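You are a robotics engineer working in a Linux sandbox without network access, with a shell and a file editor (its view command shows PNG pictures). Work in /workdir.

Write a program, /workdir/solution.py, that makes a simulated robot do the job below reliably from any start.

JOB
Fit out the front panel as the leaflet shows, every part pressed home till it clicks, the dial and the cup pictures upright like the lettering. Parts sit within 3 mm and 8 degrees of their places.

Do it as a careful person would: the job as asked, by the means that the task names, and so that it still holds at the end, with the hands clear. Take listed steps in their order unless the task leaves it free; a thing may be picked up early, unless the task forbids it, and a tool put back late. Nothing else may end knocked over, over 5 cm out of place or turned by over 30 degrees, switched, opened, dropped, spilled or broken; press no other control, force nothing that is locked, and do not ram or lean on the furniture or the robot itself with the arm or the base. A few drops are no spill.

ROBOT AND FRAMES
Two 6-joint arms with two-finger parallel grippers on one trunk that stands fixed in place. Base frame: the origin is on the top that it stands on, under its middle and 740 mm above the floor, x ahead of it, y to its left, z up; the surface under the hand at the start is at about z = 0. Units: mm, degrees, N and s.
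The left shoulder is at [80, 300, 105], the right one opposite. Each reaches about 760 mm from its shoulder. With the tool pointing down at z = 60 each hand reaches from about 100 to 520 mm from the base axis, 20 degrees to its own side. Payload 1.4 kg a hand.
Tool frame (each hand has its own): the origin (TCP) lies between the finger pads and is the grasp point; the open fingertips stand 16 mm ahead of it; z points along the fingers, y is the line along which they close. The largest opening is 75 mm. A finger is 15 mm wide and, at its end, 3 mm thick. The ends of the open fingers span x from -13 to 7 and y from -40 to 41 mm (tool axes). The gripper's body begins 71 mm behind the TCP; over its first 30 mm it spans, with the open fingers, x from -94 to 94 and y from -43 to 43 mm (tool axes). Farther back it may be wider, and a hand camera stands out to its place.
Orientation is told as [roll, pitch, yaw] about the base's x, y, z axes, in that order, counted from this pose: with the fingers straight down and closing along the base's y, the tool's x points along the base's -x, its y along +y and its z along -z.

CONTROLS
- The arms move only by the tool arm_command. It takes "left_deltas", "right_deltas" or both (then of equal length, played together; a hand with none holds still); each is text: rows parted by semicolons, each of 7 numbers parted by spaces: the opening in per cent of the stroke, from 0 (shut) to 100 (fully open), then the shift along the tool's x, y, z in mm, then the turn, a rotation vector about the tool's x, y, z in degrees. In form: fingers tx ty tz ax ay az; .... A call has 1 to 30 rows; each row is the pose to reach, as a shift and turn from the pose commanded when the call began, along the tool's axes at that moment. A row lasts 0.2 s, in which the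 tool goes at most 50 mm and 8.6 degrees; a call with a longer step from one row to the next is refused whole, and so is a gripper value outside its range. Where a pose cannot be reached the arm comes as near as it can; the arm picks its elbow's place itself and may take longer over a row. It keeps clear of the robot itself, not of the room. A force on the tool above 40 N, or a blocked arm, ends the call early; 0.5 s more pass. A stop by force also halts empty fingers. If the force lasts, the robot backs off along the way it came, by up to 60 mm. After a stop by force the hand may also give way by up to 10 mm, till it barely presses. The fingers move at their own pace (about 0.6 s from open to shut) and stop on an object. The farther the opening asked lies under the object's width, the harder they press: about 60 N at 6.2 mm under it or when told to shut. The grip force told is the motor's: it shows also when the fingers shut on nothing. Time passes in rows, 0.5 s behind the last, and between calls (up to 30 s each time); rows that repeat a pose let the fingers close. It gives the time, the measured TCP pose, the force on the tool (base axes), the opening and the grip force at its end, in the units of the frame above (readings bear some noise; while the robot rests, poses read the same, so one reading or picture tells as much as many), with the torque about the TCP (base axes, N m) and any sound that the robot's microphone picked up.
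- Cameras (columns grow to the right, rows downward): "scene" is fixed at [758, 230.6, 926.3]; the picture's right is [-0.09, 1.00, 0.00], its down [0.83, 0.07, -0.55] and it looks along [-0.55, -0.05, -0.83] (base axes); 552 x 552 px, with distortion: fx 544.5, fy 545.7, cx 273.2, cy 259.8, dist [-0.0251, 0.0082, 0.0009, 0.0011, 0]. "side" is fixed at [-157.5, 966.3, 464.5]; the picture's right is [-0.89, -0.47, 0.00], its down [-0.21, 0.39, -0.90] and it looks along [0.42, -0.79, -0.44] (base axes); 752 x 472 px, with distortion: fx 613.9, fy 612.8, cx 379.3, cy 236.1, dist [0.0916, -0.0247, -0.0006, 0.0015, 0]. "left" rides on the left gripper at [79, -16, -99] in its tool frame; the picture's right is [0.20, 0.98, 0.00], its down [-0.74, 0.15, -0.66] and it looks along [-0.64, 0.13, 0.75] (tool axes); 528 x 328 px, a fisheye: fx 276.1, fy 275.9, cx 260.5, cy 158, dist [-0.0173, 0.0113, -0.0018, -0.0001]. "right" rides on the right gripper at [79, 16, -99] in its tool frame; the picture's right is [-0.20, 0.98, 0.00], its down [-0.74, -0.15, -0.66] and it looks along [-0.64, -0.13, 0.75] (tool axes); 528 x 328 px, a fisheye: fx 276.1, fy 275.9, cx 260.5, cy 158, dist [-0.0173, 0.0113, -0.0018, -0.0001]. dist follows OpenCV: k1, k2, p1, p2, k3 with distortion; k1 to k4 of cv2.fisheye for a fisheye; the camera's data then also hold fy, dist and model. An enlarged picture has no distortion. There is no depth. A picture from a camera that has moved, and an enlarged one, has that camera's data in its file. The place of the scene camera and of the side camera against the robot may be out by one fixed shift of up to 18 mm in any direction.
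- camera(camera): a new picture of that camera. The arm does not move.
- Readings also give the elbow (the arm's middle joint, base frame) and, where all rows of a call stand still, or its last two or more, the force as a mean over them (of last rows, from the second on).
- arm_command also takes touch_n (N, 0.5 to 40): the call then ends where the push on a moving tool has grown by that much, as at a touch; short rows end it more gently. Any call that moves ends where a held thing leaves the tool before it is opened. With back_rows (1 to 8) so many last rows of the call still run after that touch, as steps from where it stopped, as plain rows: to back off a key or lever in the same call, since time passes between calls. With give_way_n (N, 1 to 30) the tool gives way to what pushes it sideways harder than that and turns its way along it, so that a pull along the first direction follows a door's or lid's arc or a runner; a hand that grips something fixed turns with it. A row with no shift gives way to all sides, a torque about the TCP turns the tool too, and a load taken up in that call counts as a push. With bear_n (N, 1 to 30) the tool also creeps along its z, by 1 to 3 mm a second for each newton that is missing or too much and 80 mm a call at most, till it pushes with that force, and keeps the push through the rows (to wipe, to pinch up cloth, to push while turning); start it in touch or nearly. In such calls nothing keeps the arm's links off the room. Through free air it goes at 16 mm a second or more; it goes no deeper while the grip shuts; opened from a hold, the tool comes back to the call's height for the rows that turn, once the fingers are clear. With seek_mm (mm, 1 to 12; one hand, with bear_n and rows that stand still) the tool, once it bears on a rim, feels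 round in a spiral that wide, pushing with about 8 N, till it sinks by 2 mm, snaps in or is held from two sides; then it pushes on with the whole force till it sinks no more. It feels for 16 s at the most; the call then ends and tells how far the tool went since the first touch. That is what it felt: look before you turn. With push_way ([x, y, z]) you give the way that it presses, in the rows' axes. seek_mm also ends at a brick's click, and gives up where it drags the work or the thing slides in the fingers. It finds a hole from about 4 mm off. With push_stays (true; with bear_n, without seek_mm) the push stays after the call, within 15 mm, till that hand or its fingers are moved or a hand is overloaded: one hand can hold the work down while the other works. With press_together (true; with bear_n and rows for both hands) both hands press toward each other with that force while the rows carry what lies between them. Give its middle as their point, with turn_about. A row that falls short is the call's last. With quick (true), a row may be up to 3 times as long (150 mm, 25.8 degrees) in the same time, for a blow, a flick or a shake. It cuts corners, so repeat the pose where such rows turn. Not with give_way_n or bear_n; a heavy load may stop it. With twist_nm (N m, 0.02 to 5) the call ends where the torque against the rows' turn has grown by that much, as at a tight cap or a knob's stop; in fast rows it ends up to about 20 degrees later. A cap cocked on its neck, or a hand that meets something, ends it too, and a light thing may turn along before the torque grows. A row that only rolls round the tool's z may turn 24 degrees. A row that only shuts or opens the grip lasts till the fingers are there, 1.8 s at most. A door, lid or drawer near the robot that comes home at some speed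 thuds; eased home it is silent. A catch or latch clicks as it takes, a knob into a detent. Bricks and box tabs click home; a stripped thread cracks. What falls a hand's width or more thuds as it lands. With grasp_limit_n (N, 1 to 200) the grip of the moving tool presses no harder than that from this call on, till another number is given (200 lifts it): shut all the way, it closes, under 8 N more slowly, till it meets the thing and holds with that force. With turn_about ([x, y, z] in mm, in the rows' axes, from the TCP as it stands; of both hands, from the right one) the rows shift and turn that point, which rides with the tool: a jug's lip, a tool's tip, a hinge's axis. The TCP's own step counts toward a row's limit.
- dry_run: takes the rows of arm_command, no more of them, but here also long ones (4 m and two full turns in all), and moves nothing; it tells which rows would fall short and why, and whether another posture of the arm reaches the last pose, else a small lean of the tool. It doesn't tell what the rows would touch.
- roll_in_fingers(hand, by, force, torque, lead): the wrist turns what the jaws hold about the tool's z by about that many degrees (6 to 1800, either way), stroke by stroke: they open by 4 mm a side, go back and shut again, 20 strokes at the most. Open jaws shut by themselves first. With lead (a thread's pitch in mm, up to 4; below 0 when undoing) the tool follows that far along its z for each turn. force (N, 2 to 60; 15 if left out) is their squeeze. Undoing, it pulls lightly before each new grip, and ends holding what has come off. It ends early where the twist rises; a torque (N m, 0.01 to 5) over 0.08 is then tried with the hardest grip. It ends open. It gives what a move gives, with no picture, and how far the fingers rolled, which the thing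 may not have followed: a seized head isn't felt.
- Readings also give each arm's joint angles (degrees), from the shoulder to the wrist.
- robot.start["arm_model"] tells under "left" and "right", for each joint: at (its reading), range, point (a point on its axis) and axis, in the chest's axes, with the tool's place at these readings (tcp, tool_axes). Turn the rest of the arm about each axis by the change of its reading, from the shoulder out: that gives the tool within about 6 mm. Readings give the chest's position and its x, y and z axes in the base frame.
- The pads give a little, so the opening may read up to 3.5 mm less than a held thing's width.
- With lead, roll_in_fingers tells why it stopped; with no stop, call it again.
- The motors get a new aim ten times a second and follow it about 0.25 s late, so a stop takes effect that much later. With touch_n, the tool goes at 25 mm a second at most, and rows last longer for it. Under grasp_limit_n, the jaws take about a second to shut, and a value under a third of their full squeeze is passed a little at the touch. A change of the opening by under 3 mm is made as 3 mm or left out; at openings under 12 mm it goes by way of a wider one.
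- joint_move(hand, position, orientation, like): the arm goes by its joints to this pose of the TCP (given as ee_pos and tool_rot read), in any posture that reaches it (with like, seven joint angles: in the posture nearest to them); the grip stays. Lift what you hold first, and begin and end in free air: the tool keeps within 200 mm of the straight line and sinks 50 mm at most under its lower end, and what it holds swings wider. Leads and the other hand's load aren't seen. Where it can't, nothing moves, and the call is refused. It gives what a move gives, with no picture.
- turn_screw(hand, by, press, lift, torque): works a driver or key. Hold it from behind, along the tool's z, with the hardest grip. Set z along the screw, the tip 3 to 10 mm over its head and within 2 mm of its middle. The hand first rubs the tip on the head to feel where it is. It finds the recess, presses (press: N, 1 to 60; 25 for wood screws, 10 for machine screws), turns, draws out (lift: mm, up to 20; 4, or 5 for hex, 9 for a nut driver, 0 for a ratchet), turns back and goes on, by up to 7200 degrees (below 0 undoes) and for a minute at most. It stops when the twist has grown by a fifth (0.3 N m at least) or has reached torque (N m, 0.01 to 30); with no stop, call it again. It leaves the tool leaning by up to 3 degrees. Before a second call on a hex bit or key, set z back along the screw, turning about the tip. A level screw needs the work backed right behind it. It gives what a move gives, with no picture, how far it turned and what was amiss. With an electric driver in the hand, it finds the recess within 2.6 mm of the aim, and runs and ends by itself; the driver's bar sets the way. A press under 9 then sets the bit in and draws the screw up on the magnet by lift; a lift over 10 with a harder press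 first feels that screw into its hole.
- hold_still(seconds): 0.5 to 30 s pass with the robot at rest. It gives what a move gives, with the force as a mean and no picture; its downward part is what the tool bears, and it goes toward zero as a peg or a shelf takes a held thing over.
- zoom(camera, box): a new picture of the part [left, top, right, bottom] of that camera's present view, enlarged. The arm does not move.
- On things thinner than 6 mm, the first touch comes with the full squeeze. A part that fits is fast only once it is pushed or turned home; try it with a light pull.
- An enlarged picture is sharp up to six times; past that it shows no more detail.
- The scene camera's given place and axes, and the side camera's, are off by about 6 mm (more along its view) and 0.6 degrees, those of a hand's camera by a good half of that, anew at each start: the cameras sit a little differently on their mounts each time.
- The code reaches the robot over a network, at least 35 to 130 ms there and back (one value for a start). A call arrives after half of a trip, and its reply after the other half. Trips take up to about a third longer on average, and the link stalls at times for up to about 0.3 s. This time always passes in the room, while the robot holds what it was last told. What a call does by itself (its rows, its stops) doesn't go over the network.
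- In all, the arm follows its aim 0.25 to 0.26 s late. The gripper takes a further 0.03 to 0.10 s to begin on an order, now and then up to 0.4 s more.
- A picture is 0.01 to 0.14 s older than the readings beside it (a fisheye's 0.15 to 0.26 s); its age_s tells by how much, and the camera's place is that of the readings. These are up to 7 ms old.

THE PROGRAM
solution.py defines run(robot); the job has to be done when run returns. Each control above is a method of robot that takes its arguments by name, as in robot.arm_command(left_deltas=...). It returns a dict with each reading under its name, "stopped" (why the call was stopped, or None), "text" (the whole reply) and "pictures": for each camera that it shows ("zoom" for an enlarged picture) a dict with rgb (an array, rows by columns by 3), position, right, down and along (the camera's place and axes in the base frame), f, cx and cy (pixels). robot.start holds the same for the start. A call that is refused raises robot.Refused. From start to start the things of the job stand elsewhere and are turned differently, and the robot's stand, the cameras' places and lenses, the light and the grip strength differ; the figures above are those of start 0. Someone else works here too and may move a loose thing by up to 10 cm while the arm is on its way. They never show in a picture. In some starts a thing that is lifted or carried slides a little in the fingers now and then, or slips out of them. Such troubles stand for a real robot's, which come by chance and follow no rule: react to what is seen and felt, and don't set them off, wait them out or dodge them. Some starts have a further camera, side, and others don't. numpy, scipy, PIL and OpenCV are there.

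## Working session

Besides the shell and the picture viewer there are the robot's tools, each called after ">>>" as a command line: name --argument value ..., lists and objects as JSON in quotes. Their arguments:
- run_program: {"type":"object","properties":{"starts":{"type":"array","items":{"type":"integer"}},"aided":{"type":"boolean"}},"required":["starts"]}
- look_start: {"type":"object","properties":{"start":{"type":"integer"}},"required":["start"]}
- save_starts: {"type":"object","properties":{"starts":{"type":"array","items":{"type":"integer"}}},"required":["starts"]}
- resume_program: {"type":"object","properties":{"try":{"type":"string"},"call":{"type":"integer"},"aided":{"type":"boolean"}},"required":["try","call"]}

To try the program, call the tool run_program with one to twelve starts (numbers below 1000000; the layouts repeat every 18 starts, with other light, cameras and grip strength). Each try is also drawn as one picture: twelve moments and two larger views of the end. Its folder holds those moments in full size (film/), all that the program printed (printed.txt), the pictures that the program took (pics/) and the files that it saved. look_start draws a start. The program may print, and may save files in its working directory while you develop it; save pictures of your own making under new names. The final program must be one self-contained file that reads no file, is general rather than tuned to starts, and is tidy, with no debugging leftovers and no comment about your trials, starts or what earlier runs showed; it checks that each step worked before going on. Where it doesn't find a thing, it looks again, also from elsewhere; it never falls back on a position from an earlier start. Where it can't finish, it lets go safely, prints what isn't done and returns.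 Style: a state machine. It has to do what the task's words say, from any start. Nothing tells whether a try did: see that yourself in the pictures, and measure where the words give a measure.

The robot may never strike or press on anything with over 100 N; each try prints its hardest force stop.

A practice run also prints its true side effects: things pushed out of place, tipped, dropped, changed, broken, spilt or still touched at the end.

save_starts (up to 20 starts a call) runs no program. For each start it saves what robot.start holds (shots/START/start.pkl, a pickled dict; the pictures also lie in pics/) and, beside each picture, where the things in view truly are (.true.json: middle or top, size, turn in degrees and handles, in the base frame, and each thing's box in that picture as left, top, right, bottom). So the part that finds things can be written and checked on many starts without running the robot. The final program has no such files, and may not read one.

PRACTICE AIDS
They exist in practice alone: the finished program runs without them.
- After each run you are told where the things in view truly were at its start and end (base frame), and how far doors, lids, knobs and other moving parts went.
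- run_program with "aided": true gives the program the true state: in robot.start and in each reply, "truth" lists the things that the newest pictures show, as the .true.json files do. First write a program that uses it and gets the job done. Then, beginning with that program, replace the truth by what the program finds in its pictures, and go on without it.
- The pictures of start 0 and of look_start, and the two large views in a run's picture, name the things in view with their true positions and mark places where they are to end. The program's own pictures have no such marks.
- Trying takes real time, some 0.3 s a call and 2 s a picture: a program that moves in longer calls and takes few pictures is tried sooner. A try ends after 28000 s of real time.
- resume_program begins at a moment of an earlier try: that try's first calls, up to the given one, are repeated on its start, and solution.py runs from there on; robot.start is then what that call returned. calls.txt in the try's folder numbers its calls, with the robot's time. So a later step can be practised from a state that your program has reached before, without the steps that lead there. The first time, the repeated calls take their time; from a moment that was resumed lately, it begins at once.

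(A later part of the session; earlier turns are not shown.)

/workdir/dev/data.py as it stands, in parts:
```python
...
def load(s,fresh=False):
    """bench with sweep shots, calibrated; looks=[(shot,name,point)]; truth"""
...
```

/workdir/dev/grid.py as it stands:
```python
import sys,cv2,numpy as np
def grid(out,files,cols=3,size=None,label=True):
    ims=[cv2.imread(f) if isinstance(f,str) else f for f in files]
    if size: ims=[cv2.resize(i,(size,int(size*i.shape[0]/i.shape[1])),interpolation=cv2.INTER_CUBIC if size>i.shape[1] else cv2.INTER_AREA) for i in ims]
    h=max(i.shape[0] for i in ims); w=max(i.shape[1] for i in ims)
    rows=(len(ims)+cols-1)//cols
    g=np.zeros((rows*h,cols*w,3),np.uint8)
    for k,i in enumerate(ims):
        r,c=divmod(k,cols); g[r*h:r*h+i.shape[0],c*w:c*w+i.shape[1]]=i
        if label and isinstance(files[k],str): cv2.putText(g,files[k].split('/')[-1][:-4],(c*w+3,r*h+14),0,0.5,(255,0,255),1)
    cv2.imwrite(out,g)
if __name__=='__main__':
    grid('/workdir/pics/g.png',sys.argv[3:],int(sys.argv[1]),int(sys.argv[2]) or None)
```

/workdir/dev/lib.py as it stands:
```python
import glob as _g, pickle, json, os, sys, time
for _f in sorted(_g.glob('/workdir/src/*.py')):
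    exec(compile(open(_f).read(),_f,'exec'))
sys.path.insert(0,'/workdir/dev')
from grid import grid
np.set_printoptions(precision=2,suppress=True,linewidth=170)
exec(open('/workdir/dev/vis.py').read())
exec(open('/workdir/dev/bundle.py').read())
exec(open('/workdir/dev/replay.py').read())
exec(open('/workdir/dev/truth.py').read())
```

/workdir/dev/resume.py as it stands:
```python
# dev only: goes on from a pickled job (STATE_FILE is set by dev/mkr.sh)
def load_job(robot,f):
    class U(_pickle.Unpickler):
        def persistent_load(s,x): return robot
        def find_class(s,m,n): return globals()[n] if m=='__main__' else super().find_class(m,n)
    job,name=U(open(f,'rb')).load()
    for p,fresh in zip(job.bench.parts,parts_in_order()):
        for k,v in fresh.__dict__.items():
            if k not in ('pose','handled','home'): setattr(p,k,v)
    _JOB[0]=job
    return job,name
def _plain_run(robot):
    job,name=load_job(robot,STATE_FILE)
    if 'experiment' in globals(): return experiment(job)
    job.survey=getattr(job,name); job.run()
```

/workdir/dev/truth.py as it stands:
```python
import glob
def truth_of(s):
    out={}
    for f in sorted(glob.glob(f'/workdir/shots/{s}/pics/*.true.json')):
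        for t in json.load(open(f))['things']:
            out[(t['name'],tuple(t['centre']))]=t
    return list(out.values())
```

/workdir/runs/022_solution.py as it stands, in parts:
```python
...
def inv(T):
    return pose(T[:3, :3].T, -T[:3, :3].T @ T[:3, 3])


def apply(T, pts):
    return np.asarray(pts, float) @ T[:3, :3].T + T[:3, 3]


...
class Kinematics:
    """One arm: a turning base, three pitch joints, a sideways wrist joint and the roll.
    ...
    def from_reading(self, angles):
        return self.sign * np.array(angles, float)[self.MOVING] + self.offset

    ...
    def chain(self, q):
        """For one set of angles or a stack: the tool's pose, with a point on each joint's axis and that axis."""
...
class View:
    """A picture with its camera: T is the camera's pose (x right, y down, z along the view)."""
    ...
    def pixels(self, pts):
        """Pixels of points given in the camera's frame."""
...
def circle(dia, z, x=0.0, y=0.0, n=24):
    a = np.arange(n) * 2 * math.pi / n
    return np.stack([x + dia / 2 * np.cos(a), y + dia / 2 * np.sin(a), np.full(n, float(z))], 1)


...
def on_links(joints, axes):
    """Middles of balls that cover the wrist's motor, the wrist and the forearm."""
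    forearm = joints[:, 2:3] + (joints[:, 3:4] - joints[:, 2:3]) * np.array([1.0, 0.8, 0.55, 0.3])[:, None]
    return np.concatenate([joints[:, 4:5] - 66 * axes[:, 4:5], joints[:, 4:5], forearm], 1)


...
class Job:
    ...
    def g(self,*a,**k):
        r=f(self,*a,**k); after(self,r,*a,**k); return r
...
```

```bash
cd /workdir && cat src/i_terrain.py src/b_kin.py
```

```text
# --------------------------------------------------------------------------- what stands on the bench
class Terrain:
    """The height of everything on the bench, on a grid of millimetres."""
    CORNER, SIZE = np.array([-300, -800]), (1200, 1600)

    def __init__(self, heights=None):
        self.heights = np.zeros(self.SIZE, np.float32) if heights is None else heights.copy()
        self._widened, self._rolled = {}, {}

    def stack(self, pts, height):
        """Raises the ground under the hull of these points to that height."""
        hull = cv2.convexHull((np.asarray(pts)[:, 1::-1] - self.CORNER[::-1]).astype(np.float32))[:, 0]
        low = np.clip(hull.min(0).astype(int) - 1, 0, self.SIZE[::-1])
        patch = self.heights[low[1]:max(0, int(hull[:, 1].max()) + 2), low[0]:max(0, int(hull[:, 0].max()) + 2)]
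        if patch.size:
            mask = cv2.fillConvexPoly(np.zeros(patch.shape, np.uint8), np.round((hull - low) * 16).astype(np.int32), 1, shift=4)
            np.maximum(patch, np.float32(height), out=patch, where=mask > 0)

    def add(self, shape, T):
        for solid in shape.solids:
            pts = apply(T, solid.verts)
            self.stack(pts, pts[:, 2].max() + (3 if solid.tone == TONE_NAMES.index("chrome") else 0))

    def _lookup(self, grid, cell, pts):
        i, j = (np.clip(((pts[..., k] - self.CORNER[k] + 0.5) / cell).astype(np.int32), 0, grid.shape[k] - 1) for k in (0, 1))
        return grid[i, j]

    def height(self, pts, margin=0):
        """The greatest height within margin mm of each point."""
        if margin not in self._widened:
            self._widened[margin] = cv2.dilate(self.heights, cv2.getStructuringElement(cv2.MORPH_ELLIPSE, (2 * margin + 1,) * 2))
        return self._lookup(self._widened[margin], 1, np.asarray(pts, float))

    def ball_gap(self, pts, radius):
        """How far balls around these points could sink."""
        if radius not in self._rolled:
            coarse = cv2.dilate(self.heights, np.ones((4, 4), np.uint8), anchor=(0, 0))[::4, ::4]
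            span = np.arange(-(radius // 4), radius // 4 + 1) * 4.0
            under = radius ** 2 - span[:, None] ** 2 - span ** 2
            self._rolled[radius] = ndimage.grey_dilation(coarse, footprint=under >= 0, structure=np.sqrt(np.maximum(under, 0)))
        return pts[..., 2] - self._lookup(self._rolled[radius], 4, pts)


FINGER_EDGE = np.array([(7, 16), (1.5, 16), (-4, 16), (-9.5, 10.6), (-15, 5.3), (-23, -4.5), (-32, -15), (-41, -26), (-51, -38), (-61, -50),
                        (8, 8), (8.5, 0), (8.5, -12), (9, -30), (9, -50)])


def on_hand(T, x, y, z):
    """For a stack of the tool's poses: the points that have these coordinates in it."""
    return T[:, None, :3, 3] + sum(np.asarray(v, float)[..., None] * T[:, None, :3, k] for k, v in enumerate((x, y, z)))


def on_links(joints, axes):
    """Middles of balls that cover the wrist's motor, the wrist and the forearm."""
    forearm = joints[:, 2:3] + (joints[:, 3:4] - joints[:, 2:3]) * np.array([1.0, 0.8, 0.55, 0.3])[:, None]
    return np.concatenate([joints[:, 4:5] - 66 * axes[:, 4:5], joints[:, 4:5], forearm], 1)


def hand_gaps(arm, terrain, q, shut, wide):
    """For a stack of true angles, with the fingers anywhere from shut to wide apart: how far the hand could sink
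    till the fingers touch, till they come within 5 mm of a wall, and till the rest of the hand or the arm touches."""
    T, joints, axes = arm.real.chain(q)
    shut, wide = (np.broadcast_to(w, len(T))[:, None] / 2 for w in (shut, wide))
    x, z = FINGER_EDGE.T
    inner, outer = np.interp(z, [-50, -12, 16], [2.7, 0.7, 0]), np.interp(z, [-50, -12, 16], [22, 6.3, 2.3])
    fingers = on_hand(T, np.tile(x, 4), np.hstack([shut + inner, wide + outer, -shut - inner, -wide - outer]), np.tile(z, 4))
    rails = on_hand(T, [-81, -55, -28, -1] * 3, (wide + 18) * np.repeat([1, -1, 0], 4), [-72])
    rest = np.hstack([terrain.ball_gap(np.hstack([rails, on_hand(T, [-85, 45], [0, -12 * arm.side], [-109])]), 10),
                      terrain.ball_gap(on_hand(T, [87], [-18 * arm.side], [-109]), 20), terrain.ball_gap(on_links(joints, axes), 40)])
    return (fingers[..., 2] - terrain.height(fingers, 1)).min(1), (fingers[..., 2] - terrain.height(fingers, 5)).min(1), rest.min(1)


def from_segment(pts, a, b):
    share = ((pts - a) * (b - a)).sum(-1, keepdims=True) / ((b - a) ** 2).sum(-1, keepdims=True)
    return np.linalg.norm(pts - a - np.clip(share, 0, 1) * (b - a), axis=-1)


def from_block(*excess):
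    """The distance to a box or cylinder, from how far the points lie beyond each of its faces."""
    return np.sqrt(sum(np.maximum(e, 0) ** 2 for e in excess)) + np.minimum(functools.reduce(np.maximum, excess), 0)


def body_gap(arm, q, wide):
    """For a stack of true angles: the room between the arm and the robot's mast, foot and upper arm, or where it was stopped."""
    gap, wide = np.full(len(q), 99.0), np.broadcast_to(wide, len(q))[:, None] / 2
    for stop in arm.barred:
        gap = np.fmin(gap, 3.5 * np.abs(q - arm.true_angles(stop)).max(1) - 20)
    for kin, angles in ((arm.real, q), (arm.kin, q - arm.errors[:6])):
        T, joints, axes = kin.chain(angles)
        k = (np.hypot(*(T[:, :2, 3] - kin.base[:2]).T) < 290) | (np.hypot(*T[:, :2, 3].T) < 260) | (q[:, 0] * arm.side < -70)
        T, joints, axes = T[k], joints[k], axes[k]
        pts = np.hstack([on_hand(T, [-83, -40, 3, 1, -10, -45, -3], side * (wide[k] + [24, 19, 19, 1, 4, 10, 10]), [-65, -74, -74, 11, -12, -42, -42])
                         for side in (1, -1)] + [on_hand(T, [89, 53, -79], np.array([-18, -4, 0]) * arm.side, [-113, -106, -90]), on_links(joints, axes)])
        radius, z, foot = np.hypot(pts[..., 0], pts[..., 1]), pts[..., 2], np.abs(pts - kin.base)
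        room = np.minimum.reduce([from_segment(pts, np.array([11.0, 0, 50]), np.array([-165.0, 0, 550])) - 29,
                                  from_block(radius - 60, z - 53), from_block(radius - 38, z - 103),
                                  from_block(foot[..., 0] - 44, foot[..., 1] - 108, z - 64), np.linalg.norm(pts - joints[:, 1:2], axis=2) - 53])
        room[:, :19] = np.minimum(room[:, :19], from_segment(pts[:, :19], joints[:, 1:2], joints[:, 2:3]) - 44)
        gap[k] = np.minimum(gap[k], (room - ([9, 3, 3, 1, 4, 7, 7] * 2 + [7, 3, 14, 30, 35, 40, 45, 45, 45])).min(1))
    return gap
# --------------------------------------------------------------------------- kinematics
class Kinematics:
    """One arm: a turning base, three pitch joints, a sideways wrist joint and the roll.

    Its six angles q are the azimuth, the three pitches, the sideways lean and the roll, in degrees;
    they differ from the robot's joint readings only by signs and offsets.
    """
    MOVING = [0, 1, 3, 4, 5, 6]
    MASSES = [0.0, 1.47, 0.98, 0.87, 0.0, 0.9]

    def __init__(self, model, chest):
        pts = np.array(model["point"], float)[self.MOVING] + chest
        axes = np.array(model["axis"], float)[self.MOVING]
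        at = np.array(model["at"], float)[self.MOVING]
        tool = pose(orthonormal(np.array(model["tool_axes"], float).T), np.array(model["tcp"]) + chest)
        self.base = np.array([pts[0, 0], pts[0, 1], pts[1, 2]])
        n = unit(axes[1])
        out = np.cross(n, EZ)
        wrist = pts[5] + axes[5] * ((pts[4] - pts[5]) @ axes[5])
        links = [pts[2] - pts[1], pts[3] - pts[2], wrist - pts[3]]
        self.reach_out = float((pts[1] - self.base) @ out)
        self.lengths = np.array([math.hypot(v @ out, v[2]) for v in links])
        pitch = [math.degrees(math.atan2(v @ out, v[2])) % 360 for v in links]
        pitch[0] = wrap(pitch[0])
        self.tip = -apply(inv(tool), wrist)
        frame = rot((0, 0, math.degrees(math.atan2(out[1], out[0])))) @ rot((0, pitch[2], 0))
        lean, roll = self._wrist(frame.T @ tool[:3, :3])
        q = np.array([math.degrees(math.atan2(out[1], out[0])), pitch[0], pitch[1] - pitch[0], pitch[2] - pitch[1], lean, roll])
        self.sign = np.sign([axes[0] @ EZ, axes[1] @ n, axes[2] @ n, axes[3] @ n, axes[4] @ frame[:, 0], axes[5] @ tool[:3, 2]])
        self.offset = q - self.sign * at
        limits = np.array(model["range"], float)[self.MOVING] * self.sign[:, None] + self.offset[:, None]
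        self.low, self.high = limits.min(1), limits.max(1)

    @staticmethod
    def _wrist(M):
        return math.degrees(math.atan2(-M[1, 2], M[2, 2])), math.degrees(math.atan2(-M[0, 1], M[0, 0]))

    def from_reading(self, angles):
        return self.sign * np.array(angles, float)[self.MOVING] + self.offset

    def to_reading(self, q):
        angles = np.zeros(7)
        angles[self.MOVING] = (q - self.offset) * self.sign
        return angles

    def chain(self, q):
        """For one set of angles or a stack: the tool's pose, with a point on each joint's axis and that axis."""
        a = np.radians(q)[..., None]
        cos, sin, pitch = np.cos(a), np.sin(a), np.cumsum(a[..., 1:4, :], -2)
        out, n = cos[..., 0, :] * EX + sin[..., 0, :] * EY, cos[..., 0, :] * EY - sin[..., 0, :] * EX
        along = out[..., None, :] * np.sin(pitch) + EZ * np.cos(pitch)
        pts, axes, T = np.empty(a.shape[:-1] + (3,)), np.empty(a.shape[:-1] + (3,)), np.zeros(a.shape[:-2] + (4, 4))
        pts[..., 0, :], pts[..., 1, :] = self.base, self.base + self.reach_out * out
        pts[..., 2:5, :] = pts[..., 1:2, :] + np.cumsum(along * self.lengths[:, None], -2)
        pts[..., 5, :] = pts[..., 4, :]
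        x, ahead = out * np.cos(pitch[..., 2, :]) - EZ * np.sin(pitch[..., 2, :]), along[..., 2, :]
        y, z = n * cos[..., 4, :] + ahead * sin[..., 4, :], ahead * cos[..., 4, :] - n * sin[..., 4, :]
        axes[..., 0, :], axes[..., 1:4, :], axes[..., 4, :], axes[..., 5, :] = EZ, n[..., None, :], x, z
        T[..., :3, 0], T[..., :3, 1], T[..., :3, 2] = x * cos[..., 5, :] + y * sin[..., 5, :], y * cos[..., 5, :] - x * sin[..., 5, :], z
        T[..., :3, 3], T[..., 3, 3] = pts[..., 4, :] + T[..., :3, :3] @ self.tip, 1.0
        return T, pts, axes

    def fk(self, q):
        return self.chain(q)[0]

    def jacobian(self, q, point):
        """The shift in mm of a point of the tool and its turn in degrees (base axes) for one degree of each joint."""
        T, pts, axes = self.chain(q)
        return np.vstack([np.cross(axes, apply(T, point) - pts).T * math.radians(1), axes.T])

    def torques(self, q, point, force):
        """The torques in N m with which a point of the tool exerts a force."""
        return force @ self.jacobian(q, point)[:3] / math.radians(1000)

    def loads(self, q):
        """The torque in N m that the arm's own weight puts on each joint."""
        T, pts, axes = self.chain(q)
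        centres = np.array([pts[0], (pts[1] + pts[2]) / 2, (pts[2] + pts[3]) / 2, (pts[3] + pts[4]) / 2, pts[4], apply(T, (-40, 0, -105))])
        arms = ((centres[None] - pts[:, None]) * np.triu(np.tile(self.MASSES, (6, 1)))[..., None]).sum(1)
        return (axes * np.cross(arms, -0.00981 * EZ)).sum(1)

    def ik(self, T):
        """The elbow-up angles for one tool pose or a stack of them; nan where the arm is too short."""
        R = T[..., :3, :3]
        w = T[..., :3, 3] - R @ self.tip - self.base
        radius, azimuth = np.hypot(w[..., 0], w[..., 1]), np.arctan2(w[..., 1], w[..., 0])
        ca, sa = np.cos(azimuth)[..., None], np.sin(azimuth)[..., None]
        out, across, up = ca * R[..., 0, :] + sa * R[..., 1, :], ca * R[..., 1, :] - sa * R[..., 0, :], R[..., 2, :]
        pitch = np.arctan2(out[..., 2], up[..., 2]) % (2 * math.pi)
        sp, cp = np.sin(pitch), np.cos(pitch)
        a, b, c = self.lengths
        u, v = radius - self.reach_out - c * sp, w[..., 2] - c * cp
        bend = (u * u + v * v - a * a - b * b) / (2 * a * b)
        elbow = np.arccos(np.where((np.abs(bend) < 1) & (radius > 40), bend, np.nan))
        shoulder = np.arctan2(u, v) - np.arctan2(b * np.sin(elbow), a + b * bend)
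        lean = np.arctan2(-across[..., 2], out[..., 2] * sp + up[..., 2] * cp)
        roll = np.arctan2(up[..., 1] * sp - out[..., 1] * cp, out[..., 0] * cp - up[..., 0] * sp)
        return np.degrees(np.stack([azimuth, shoulder, elbow, pitch - shoulder - elbow, lean, roll], -1))

    def slack(self, q):
        """Degrees to the nearest end of a joint, the stretched elbow included; below 0 out of reach."""
        room = np.minimum(np.minimum(q - self.low, self.high - q).min(-1), (q[..., 2] - 12) / 2)
        return np.nan_to_num(room, nan=-99.0)
```

```bash
cd /workdir && cat src/k_survey.py; cat dev/st_lib.py; ls runs/022_start25/film runs/022_start25/pics | head -30
```

```text
# --------------------------------------------------------------------------- the bench from above
class Overhead:
    """How well each tone shows at height z, on cells of the bench, as a mean over pictures; steep views count most."""
    CELL = 2
    SIZE = (Terrain.SIZE[0] // CELL, Terrain.SIZE[1] // CELL)

    def __init__(self, shots, z, tones, hidden=()):
        self.weight, self.maps = np.zeros(self.SIZE, np.float32), {t: np.zeros(self.SIZE, np.float32) for t in tones}
        cells = np.array([[0, self.CELL, Terrain.CORNER[0]], [self.CELL, 0, Terrain.CORNER[1]], [0, 0, z], [0, 0, 1.0]])
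        for shot in shots:
            back = inv(shot.pose)
            rays = shot.coarse_rays()
            steep = np.maximum(0, -(rays @ back[:3, 2]) / np.linalg.norm(rays, axis=2))
            clear = ~shot.covered([shot.hand(2)] + [(shape, back @ T, 3) for shape, T in hidden]) & (steep > 0.3)
            weight = cv2.resize((clear * steep ** 5 * (250 / shot.pose[2, 3]) ** 2).astype(np.float32), (shot.w, shot.h), interpolation=cv2.INTER_NEAREST)
            weight = cv2.erode(weight, np.ones((3, 3)), borderValue=0)
            H = np.array([[shot.f[0], 0, shot.c[0]], [0, shot.f[1], shot.c[1]], [0, 0, 1]]) @ back[:3] @ cells
            weight, rgb = (cv2.warpPerspective(x, H, self.SIZE[::-1], flags=cv2.INTER_LINEAR | cv2.WARP_INVERSE_MAP) for x in (weight, shot.blurred(1)))
            weight *= H[2, 0] * np.arange(self.SIZE[1]) + (H[2, 1] * np.arange(self.SIZE[0]) + H[2, 2])[:, None] > 0
            seen = weight > 0
            features = colour_features(rgb[seen])
            self.weight += weight
            for tone in tones:
                self.maps[tone][seen] += weight[seen] * likeness(features, tone)
        self.seen = self.weight > 0
        for tone in tones:
            self.maps[tone] /= np.maximum(self.weight, 1e-9)

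    def __getitem__(self, tone):
        return self.maps[tone]

    @classmethod
    def place(cls, i, j):
        return Terrain.CORNER + np.array([i, j], float) * cls.CELL

    @classmethod
    def distance(cls, point):
        i, j = np.indices(cls.SIZE) * cls.CELL
        return np.hypot(i + Terrain.CORNER[0] - point[0], j + Terrain.CORNER[1] - point[1])

    def signed(self, tone):
        """Up to 1 where the tone shows, down to -1 where something else does, 0 where nothing is seen."""
        return np.clip(self.maps[tone] * 3 - 1, -1, 1) * self.seen

    def best_places(self, patches, yaws):
        """For each yaw the best score, x and y of a pattern. Each patch is a map, the weight of its mean, and a rectangle."""
        span = np.arange(-70, 71) * 2.0 * self.CELL
        maps = {id(m): cv2.resize(m.astype(np.float32), None, fx=0.5, fy=0.5, interpolation=cv2.INTER_AREA) for m, *_ in patches}
        found = []
        for yaw in yaws:
            c, s = math.cos(math.radians(yaw)), math.sin(math.radians(yaw))
            x, y = span[:, None] * c + span * s, span * c - span[:, None] * s
            kernels = dict.fromkeys(maps, 0.0)
            for m, weight, (x0, x1, y0, y1) in patches:
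                inside = np.clip(np.minimum(np.minimum(x - x0, x1 - x), np.minimum(y - y0, y1 - y)) / (2 * self.CELL) + 0.5, 0, 1)
                kernels[id(m)] += weight * inside / inside.sum()
            score = sum(cv2.filter2D(maps[k], -1, kernels[k].astype(np.float32), borderType=cv2.BORDER_CONSTANT) for k in maps)
            i, j = np.unravel_index(score.argmax(), score.shape)
            found.append((float(score[i, j]), *self.place(2 * i + 0.5, 2 * j + 0.5), yaw))
        return sorted(found, reverse=True)


def guess_panel(shots, hidden):
    """Score, x, y and yaw of the likeliest place of the panel: a steel plate with a black bezel and a round hole."""
    top = Overhead(shots, PANEL_TOP + 3, ["mat", "black", "steel"], hidden)
    mat, black, steel = top.signed("mat"), top["black"], top.signed("steel")
    return top.best_places([(black, 2.0, (-87, 77, -18, 18)), (black, -1.0, (-87, 77, 26, 50)), (black, -1.0, (-87, 77, -50, -26)),
                            (steel, 0.4, (-215, 215, 28, 52)), (steel, 0.4, (-215, 215, -52, -28)),
                            (steel, -0.3, (-143, -107, -18, 18)), (steel, 0.2, (107, 128, -12, 12)), (steel, 0.1, (-172, -153, -18, 18)),
                            (mat, 0.15, (-220, 220, 60, 80)), (mat, 0.15, (-220, 220, -80, -60)),
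                            (mat, 0.1, (226, 246, -55, 55)), (mat, 0.1, (-246, -226, -55, 55))], range(0, 360, 4))[0]


def guess_leaflet(shots, hidden, panel):
    """The pose of the leaflet, whose foot runs about along the panel; None where it isn't in sight."""
    ground = Overhead(shots, 0, ["mat", "white"], hidden)
    mat, paper = ground.signed("mat"), ground.signed("white")
    back = panel[:2, 1] * np.sign(panel[:2, 1] @ panel[:2, 3])
    score, x, y, yaw = ground.best_places(
        [(paper, 1.0, (-205, 205, 4, 40)), (paper, 1.0, (-205, 205, 40, 160)), (np.maximum(mat, 0), -8.0, (-205, 205, 4, 160)),
         (mat, 0.7, (-210, 210, -10, 0)), (mat, 0.15, (214, 238, -8, 12)), (mat, 0.15, (-238, -214, -8, 12))],
        math.degrees(math.atan2(-back[0], back[1])) + np.arange(-39, 40, 1.5))[0]
    return pose(rot((0, 0, yaw)), (x, y, 0)) if score > 1.2 else None


def opened(mask, mm):
    """What remains of a mask of cells when all that is narrower than mm is taken off."""
    core = cv2.distanceTransform(mask.astype(np.uint8), cv2.DIST_L2, 5) * Overhead.CELL > mm / 2
    return mask & (cv2.distanceTransform((~core).astype(np.uint8), cv2.DIST_L2, 5) * Overhead.CELL <= mm / 2 + 4)


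def smooth(cells, mm):
    return cv2.GaussianBlur(cells.astype(np.float32), (0, 0), mm / Overhead.CELL)


class Ground:
    """The bench without the known things: bare mat, flat white boards, and clutter.

    Clutter may be the taller the wider it is, except near the arms' bases, where the hands have passed over it.
    """

    def __init__(self, shots, hidden, bases):
        low, high = Overhead(shots, 0, ["mat", "white"], hidden), Overhead(shots, BOARD_TOP, ["white"], hidden)
        near = tuple(ndimage.distance_transform_edt(~low.seen, return_distances=False, return_indices=True))
        self.mat = low["mat"][near] > 0.35
        white = (np.minimum(low["white"], np.where(high.seen, high["white"], 1))[near] > 0.4) & ~self.mat
        self.board = white & ~opened(white, 150)
        self.clutter = opened(low.seen & ~self.mat & ~self.board, 56)
        depth = cv2.distanceTransform((self.clutter | ~low.seen & self.clutter[near]).astype(np.uint8), cv2.DIST_L2, 5) * Overhead.CELL
        tallest = np.clip(2 * (np.min([Overhead.distance(base) for base in bases], 0) - 360), 62, 400)
        heights = np.where(depth > 0, np.clip(2 * depth, 62, tallest), BOARD_TOP * opened(self.board, 14)).astype(np.float32)
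        self.heights = cv2.resize(heights, Terrain.SIZE[::-1], interpolation=cv2.INTER_NEAREST)
        self.mat &= low.seen


class Spot:
    """A patch of colour that may be a part."""

    def __init__(self, cue, point, strength):
        self.cue, self.point, self.strength = cue, point, strength


def find_spots(shots, hidden, ground, centre):
    """Small patches of the parts' colours, of white on the mat, and of dark on the boards.

    Those count for less that lie far from the centre or have anything but mat and board around them.
    """
    colours = ["yellow", "green", "blue", "red", "orange", "brown", "black"]
    low, high = Overhead(shots, 14, colours + ["white", "mat"], hidden), Overhead(shots, 26, ["white", "dark"], hidden)
    wide_white = cv2.dilate(opened(smooth(low["white"], 4) > 0.5, 64).astype(np.uint8), np.ones((7, 7)))
    cues = {tone: (low[tone] * (0.4 if tone == "black" else 1.0), 14) for tone in colours}
    cues["white"] = (low["white"] * (1 - wide_white), 14)
    cues["dark"] = (high["dark"] * np.clip(smooth(high["white"], 9) * 4 - 1.2, 0, 1) * 2, 26)
    odd = smooth(low.seen & ~ground.mat & ~ground.board, 30)
    fitting = np.clip((680 - Overhead.distance(centre)) / 250, 0, 1) * np.clip(1.6 - 3 * odd, 0, 1) * ~ground.clutter
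    spots = []
    for cue, (cells, z) in cues.items():
        strength = (smooth(cells, 5) - 2.0 * smooth(cells, 35)) * fitting
        for i, j in zip(*np.nonzero((strength > 0.06) & (strength == cv2.dilate(strength, np.ones((15, 15)))))):
            spots.append(Spot(cue, np.append(Overhead.place(i, j), z), float(strength[i, j])))
    return sorted(spots, key=lambda s: -s.strength)
# offline work on a pickled job: J=job_at('020_start7',163)
exec(open('/workdir/dev/lib.py').read())
import pickle as _pickle
_JOB=[None]
exec(open('/workdir/dev/resume.py').read())
def job_at(run,call):
    r=Replay(run); r.n=call
    return load_job(r,f'/workdir/cache/state_{run}_{call}.pkl')[0]
runs/022_start25/film:
00_0s.png
01_46s.png
02_107s.png
03_181s.png
04_267s.png
05_425s.png
06_586s.png
07_852s.png
08_1000s.png
09_1232s.png
10_1447s.png
11_1694s.png

runs/022_start25/pics:
000_left.json
000_left.png
000_right.json
000_right.png
000_scene.json
000_scene.png
000_side.json
000_side.png
004_zoom.json
004_zoom.png
008_zoom.json
008_zoom.png
010_zoom.json
010_zoom.png
012_zoom.json
```

View /workdir/runs/022_start25/film.png

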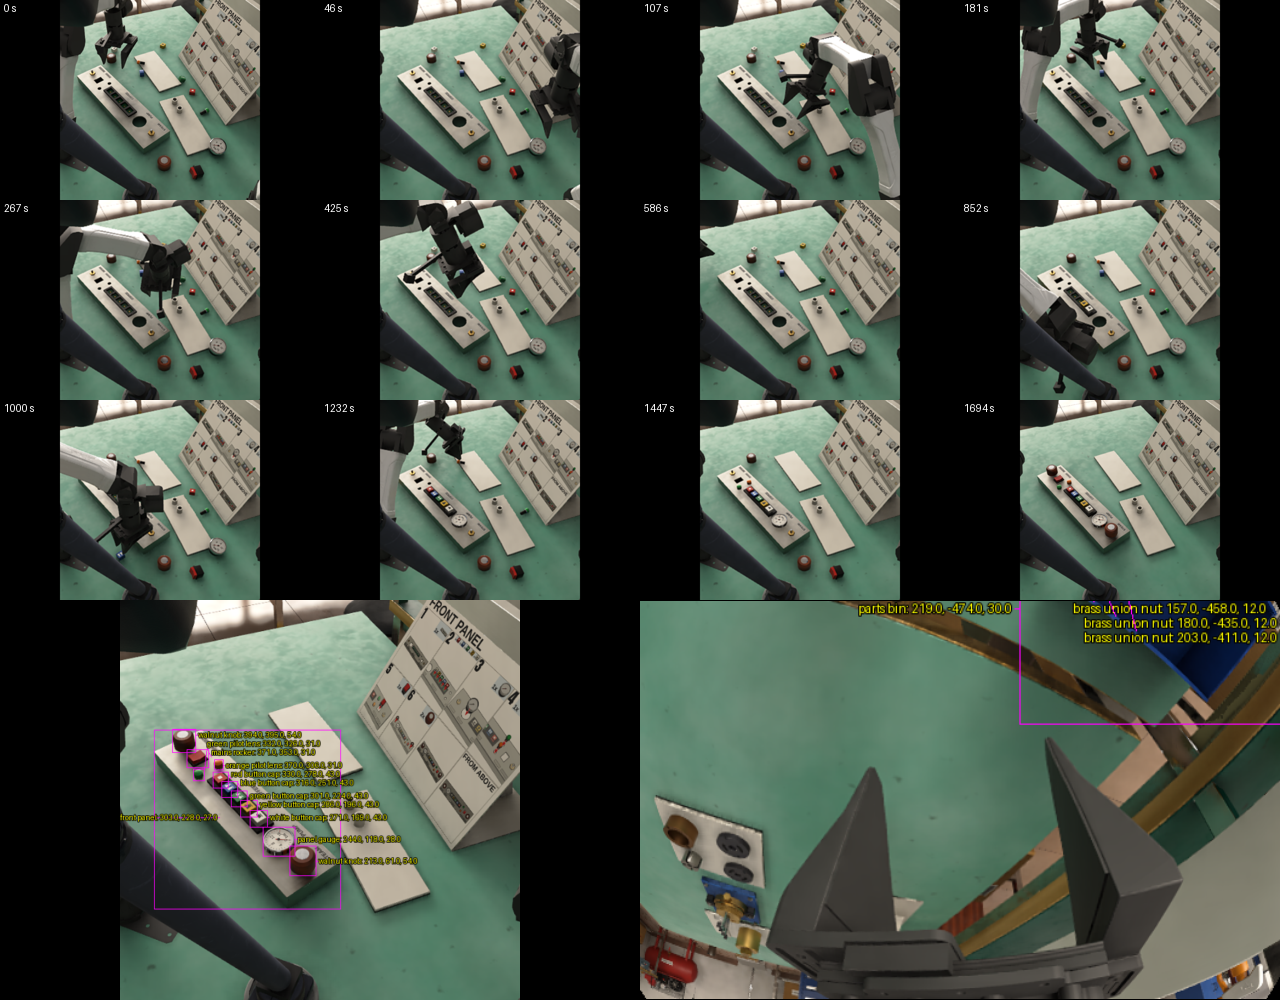

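```bash
cd /workdir && python3 dev/grid.py 3 520 runs/022_start25/pics/000_scene.png runs/022_start25/pics/000_side.png runs/022_start25/pics/000_right.png runs/022_start25/pics/214_zoom.png runs/022_start25/pics/20[1357]_zoom.png 2>&1 | tail -3; ls runs/022_start25/pics | sed -n 1,400p | grep png | tr '\n' ' ' | cut -c1-1500
```

```text
000_left.png 000_right.png 000_scene.png 000_side.png 004_zoom.png 008_zoom.png 010_zoom.png 012_zoom.png 015_zoom.png 017_zoom.png 019_zoom.png 022_zoom.png 024_zoom.png 026_zoom.png 029_zoom.png 031_zoom.png 033_zoom.png 036_zoom.png 039_zoom.png 042_zoom.png 044_zoom.png 046_zoom.png 049_zoom.png 051_zoom.png 053_zoom.png 056_zoom.png 058_zoom.png 060_zoom.png 063_zoom.png 065_zoom.png 069_zoom.png 071_zoom.png 074_zoom.png 076_zoom.png 082_zoom.png 084_zoom.png 087_zoom.png 089_zoom.png 095_zoom.png 097_zoom.png 100_zoom.png 102_zoom.png 105_zoom.png 107_zoom.png 110_zoom.png 112_zoom.png 115_zoom.png 117_zoom.png 120_zoom.png 122_zoom.png 125_zoom.png 127_zoom.png 129_zoom.png 132_zoom.png 134_zoom.png 137_zoom.png 139_zoom.png 141_zoom.png 143_zoom.png 146_zoom.png 148_zoom.png 150_zoom.png 152_zoom.png 154_zoom.png 157_zoom.png 159_zoom.png 161_zoom.png 163_zoom.png 165_zoom.png 168_zoom.png 170_zoom.png 172_zoom.png 174_zoom.png 177_zoom.png 179_zoom.png 184_zoom.png 190_zoom.png 195_zoom.png 197_zoom.png 199_zoom.png 201_zoom.png 203_zoom.png 205_zoom.png 207_zoom.png 209_zoom.png 211_zoom.png 214_zoom.png 216_zoom.png 218_zoom.png 222_zoom.png 224_zoom.png 226_zoom.png 228_zoom.png 230_zoom.png 233_zoom.png 235_zoom.png 237_zoom.png 239_zoom.png 241_zoom.png 243_zoom.png 245_zoom.png 248_zoom.png 259_zoom.png 261_zoom.png 263_zoom.png 265_zoom.png 267_zoom.png 269_zoom.png 272_zoom.png 274_zoom.png 276_zoom.png 278_zoom.png 280_zoom.png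 282_zoom.png 286_zoom.png 288
```

View /workdir/pics/g.png

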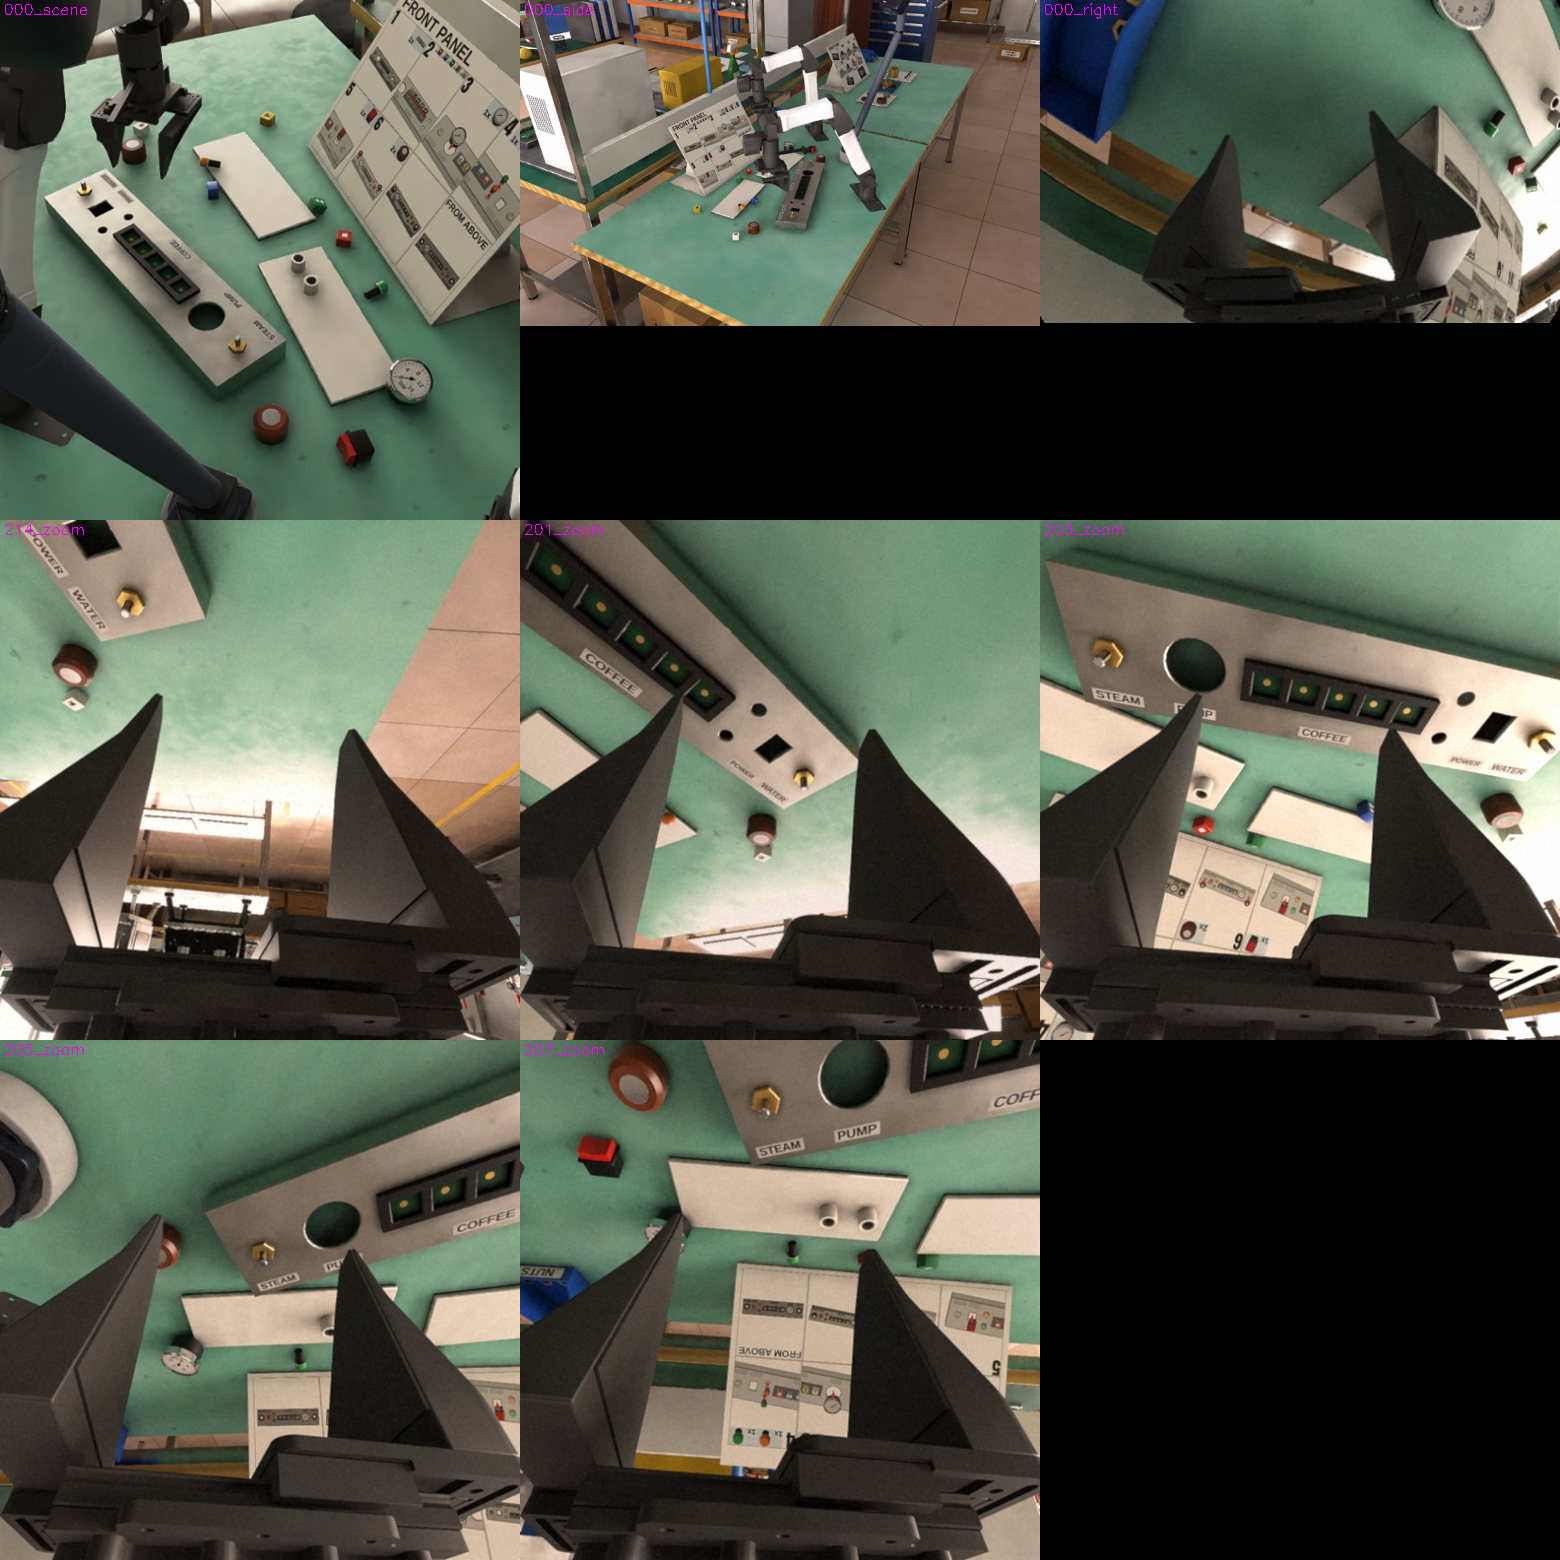

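```bash
cd /workdir && cat dev/lib.py dev/replay.py | head -60; cat > dev/x40.py <<'E'
exec(open('/workdir/dev/lib.py').read())
import pickle
D=pickle.load(open('runs/022_start25/log.pkl','rb')); st=D['start']; L=D['log']
kin=Kinematics(st['arm_model']['right'],np.array(st['chest position'],float))
p=st['pictures']['side']; v=View(p); im=cv2.resize(p['rgb'][:,:,::-1],None,fx=4,fy=4,interpolation=cv2.INTER_CUBIC)
for i in (215,218):
    q=kin.from_reading(L[i-1][2]['right_joint angles']); T,j,a=kin.chain(q[None])
    pts=np.vstack([j[0],on_links(j,a)[0],T[0,:3,3]]); print(i,np.round(pts))
    for u in v.pixels(apply(inv(v.T),pts)): cv2.circle(im,(int(u[0]*4),int(u[1]*4)),6,(255,0,255),-1)
cv2.imwrite('pics/g.png',im[0:900,1100:2600])
E
python3 dev/x40.py
```

```text
import glob as _g, pickle, json, os, sys, time
for _f in sorted(_g.glob('/workdir/src/*.py')):
    exec(compile(open(_f).read(),_f,'exec'))
sys.path.insert(0,'/workdir/dev')
from grid import grid
np.set_printoptions(precision=2,suppress=True,linewidth=170)
exec(open('/workdir/dev/vis.py').read())
exec(open('/workdir/dev/bundle.py').read())
exec(open('/workdir/dev/replay.py').read())
exec(open('/workdir/dev/truth.py').read())
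class Diverged(BaseException): pass
class Replay:
    class Refused(Exception): pass
    def __init__(s,d,strict=False):
        d=d if d.startswith('/') else _g.glob('/workdir/runs/'+d)[0]
        x=pickle.load(open(d+'/log.pkl','rb')); s.dir,s.start,s.log,s.n,s.strict,s.stop=d,x['start'],x['log'],0,strict,None
        s.files=sorted((f for f in _g.glob(d+'/pics/*_zoom.png')),key=lambda f:int(f.split('/')[-1].split('_')[0]))
        s.zoom_index=np.cumsum([n=='zoom' and 'refused' not in r for n,k,r in s.log])-1
    def reply(s,n):
        r=s.log[n][2]
        if s.log[n][0]=='zoom': r={**r,'pictures':{'zoom':{**r['pictures']['zoom'],'rgb':cv2.imread(s.files[s.zoom_index[n]])[:,:,::-1].copy()}}}
        return r
    def __getattr__(s,name):
        def call(**kw):
            if s.n>=len(s.log) or s.n==s.stop or s.log[s.n][0]!=name or (s.strict and s.log[s.n][1]!=kw): raise Diverged(f'call {s.n}: {name}')
            s.n+=1
            if 'refused' in s.log[s.n-1][2]: raise s.Refused(s.log[s.n-1][2]['refused'])
            return s.reply(s.n-1)
        return call
215 [[  60. -300.  105.]
 [  79. -307.  105.]
 [ 130. -328.  363.]
 [ 359. -419.  310.]
 [ 350. -415.  236.]
 [ 350. -415.  236.]
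 [ 411. -440.  228.]
 [ 350. -415.  236.]
 [ 359. -419.  310.]
 [ 313. -401.  320.]
 [ 256. -378.  334.]
 [ 198. -355.  347.]
 [ 348. -329.   88.]]
218 [[  60. -300.  105.]
 [  78. -308.  105.]
 [ 115. -325.  366.]
 [ 343. -427.  332.]
 [ 337. -425.  259.]
 [ 337. -425.  259.]
 [ 397. -451.  253.]
 [ 337. -425.  259.]
 [ 343. -427.  332.]
 [ 297. -407.  339.]
 [ 240. -381.  348.]
 [ 183. -355.  356.]
 [ 341. -342.  108.]]
```

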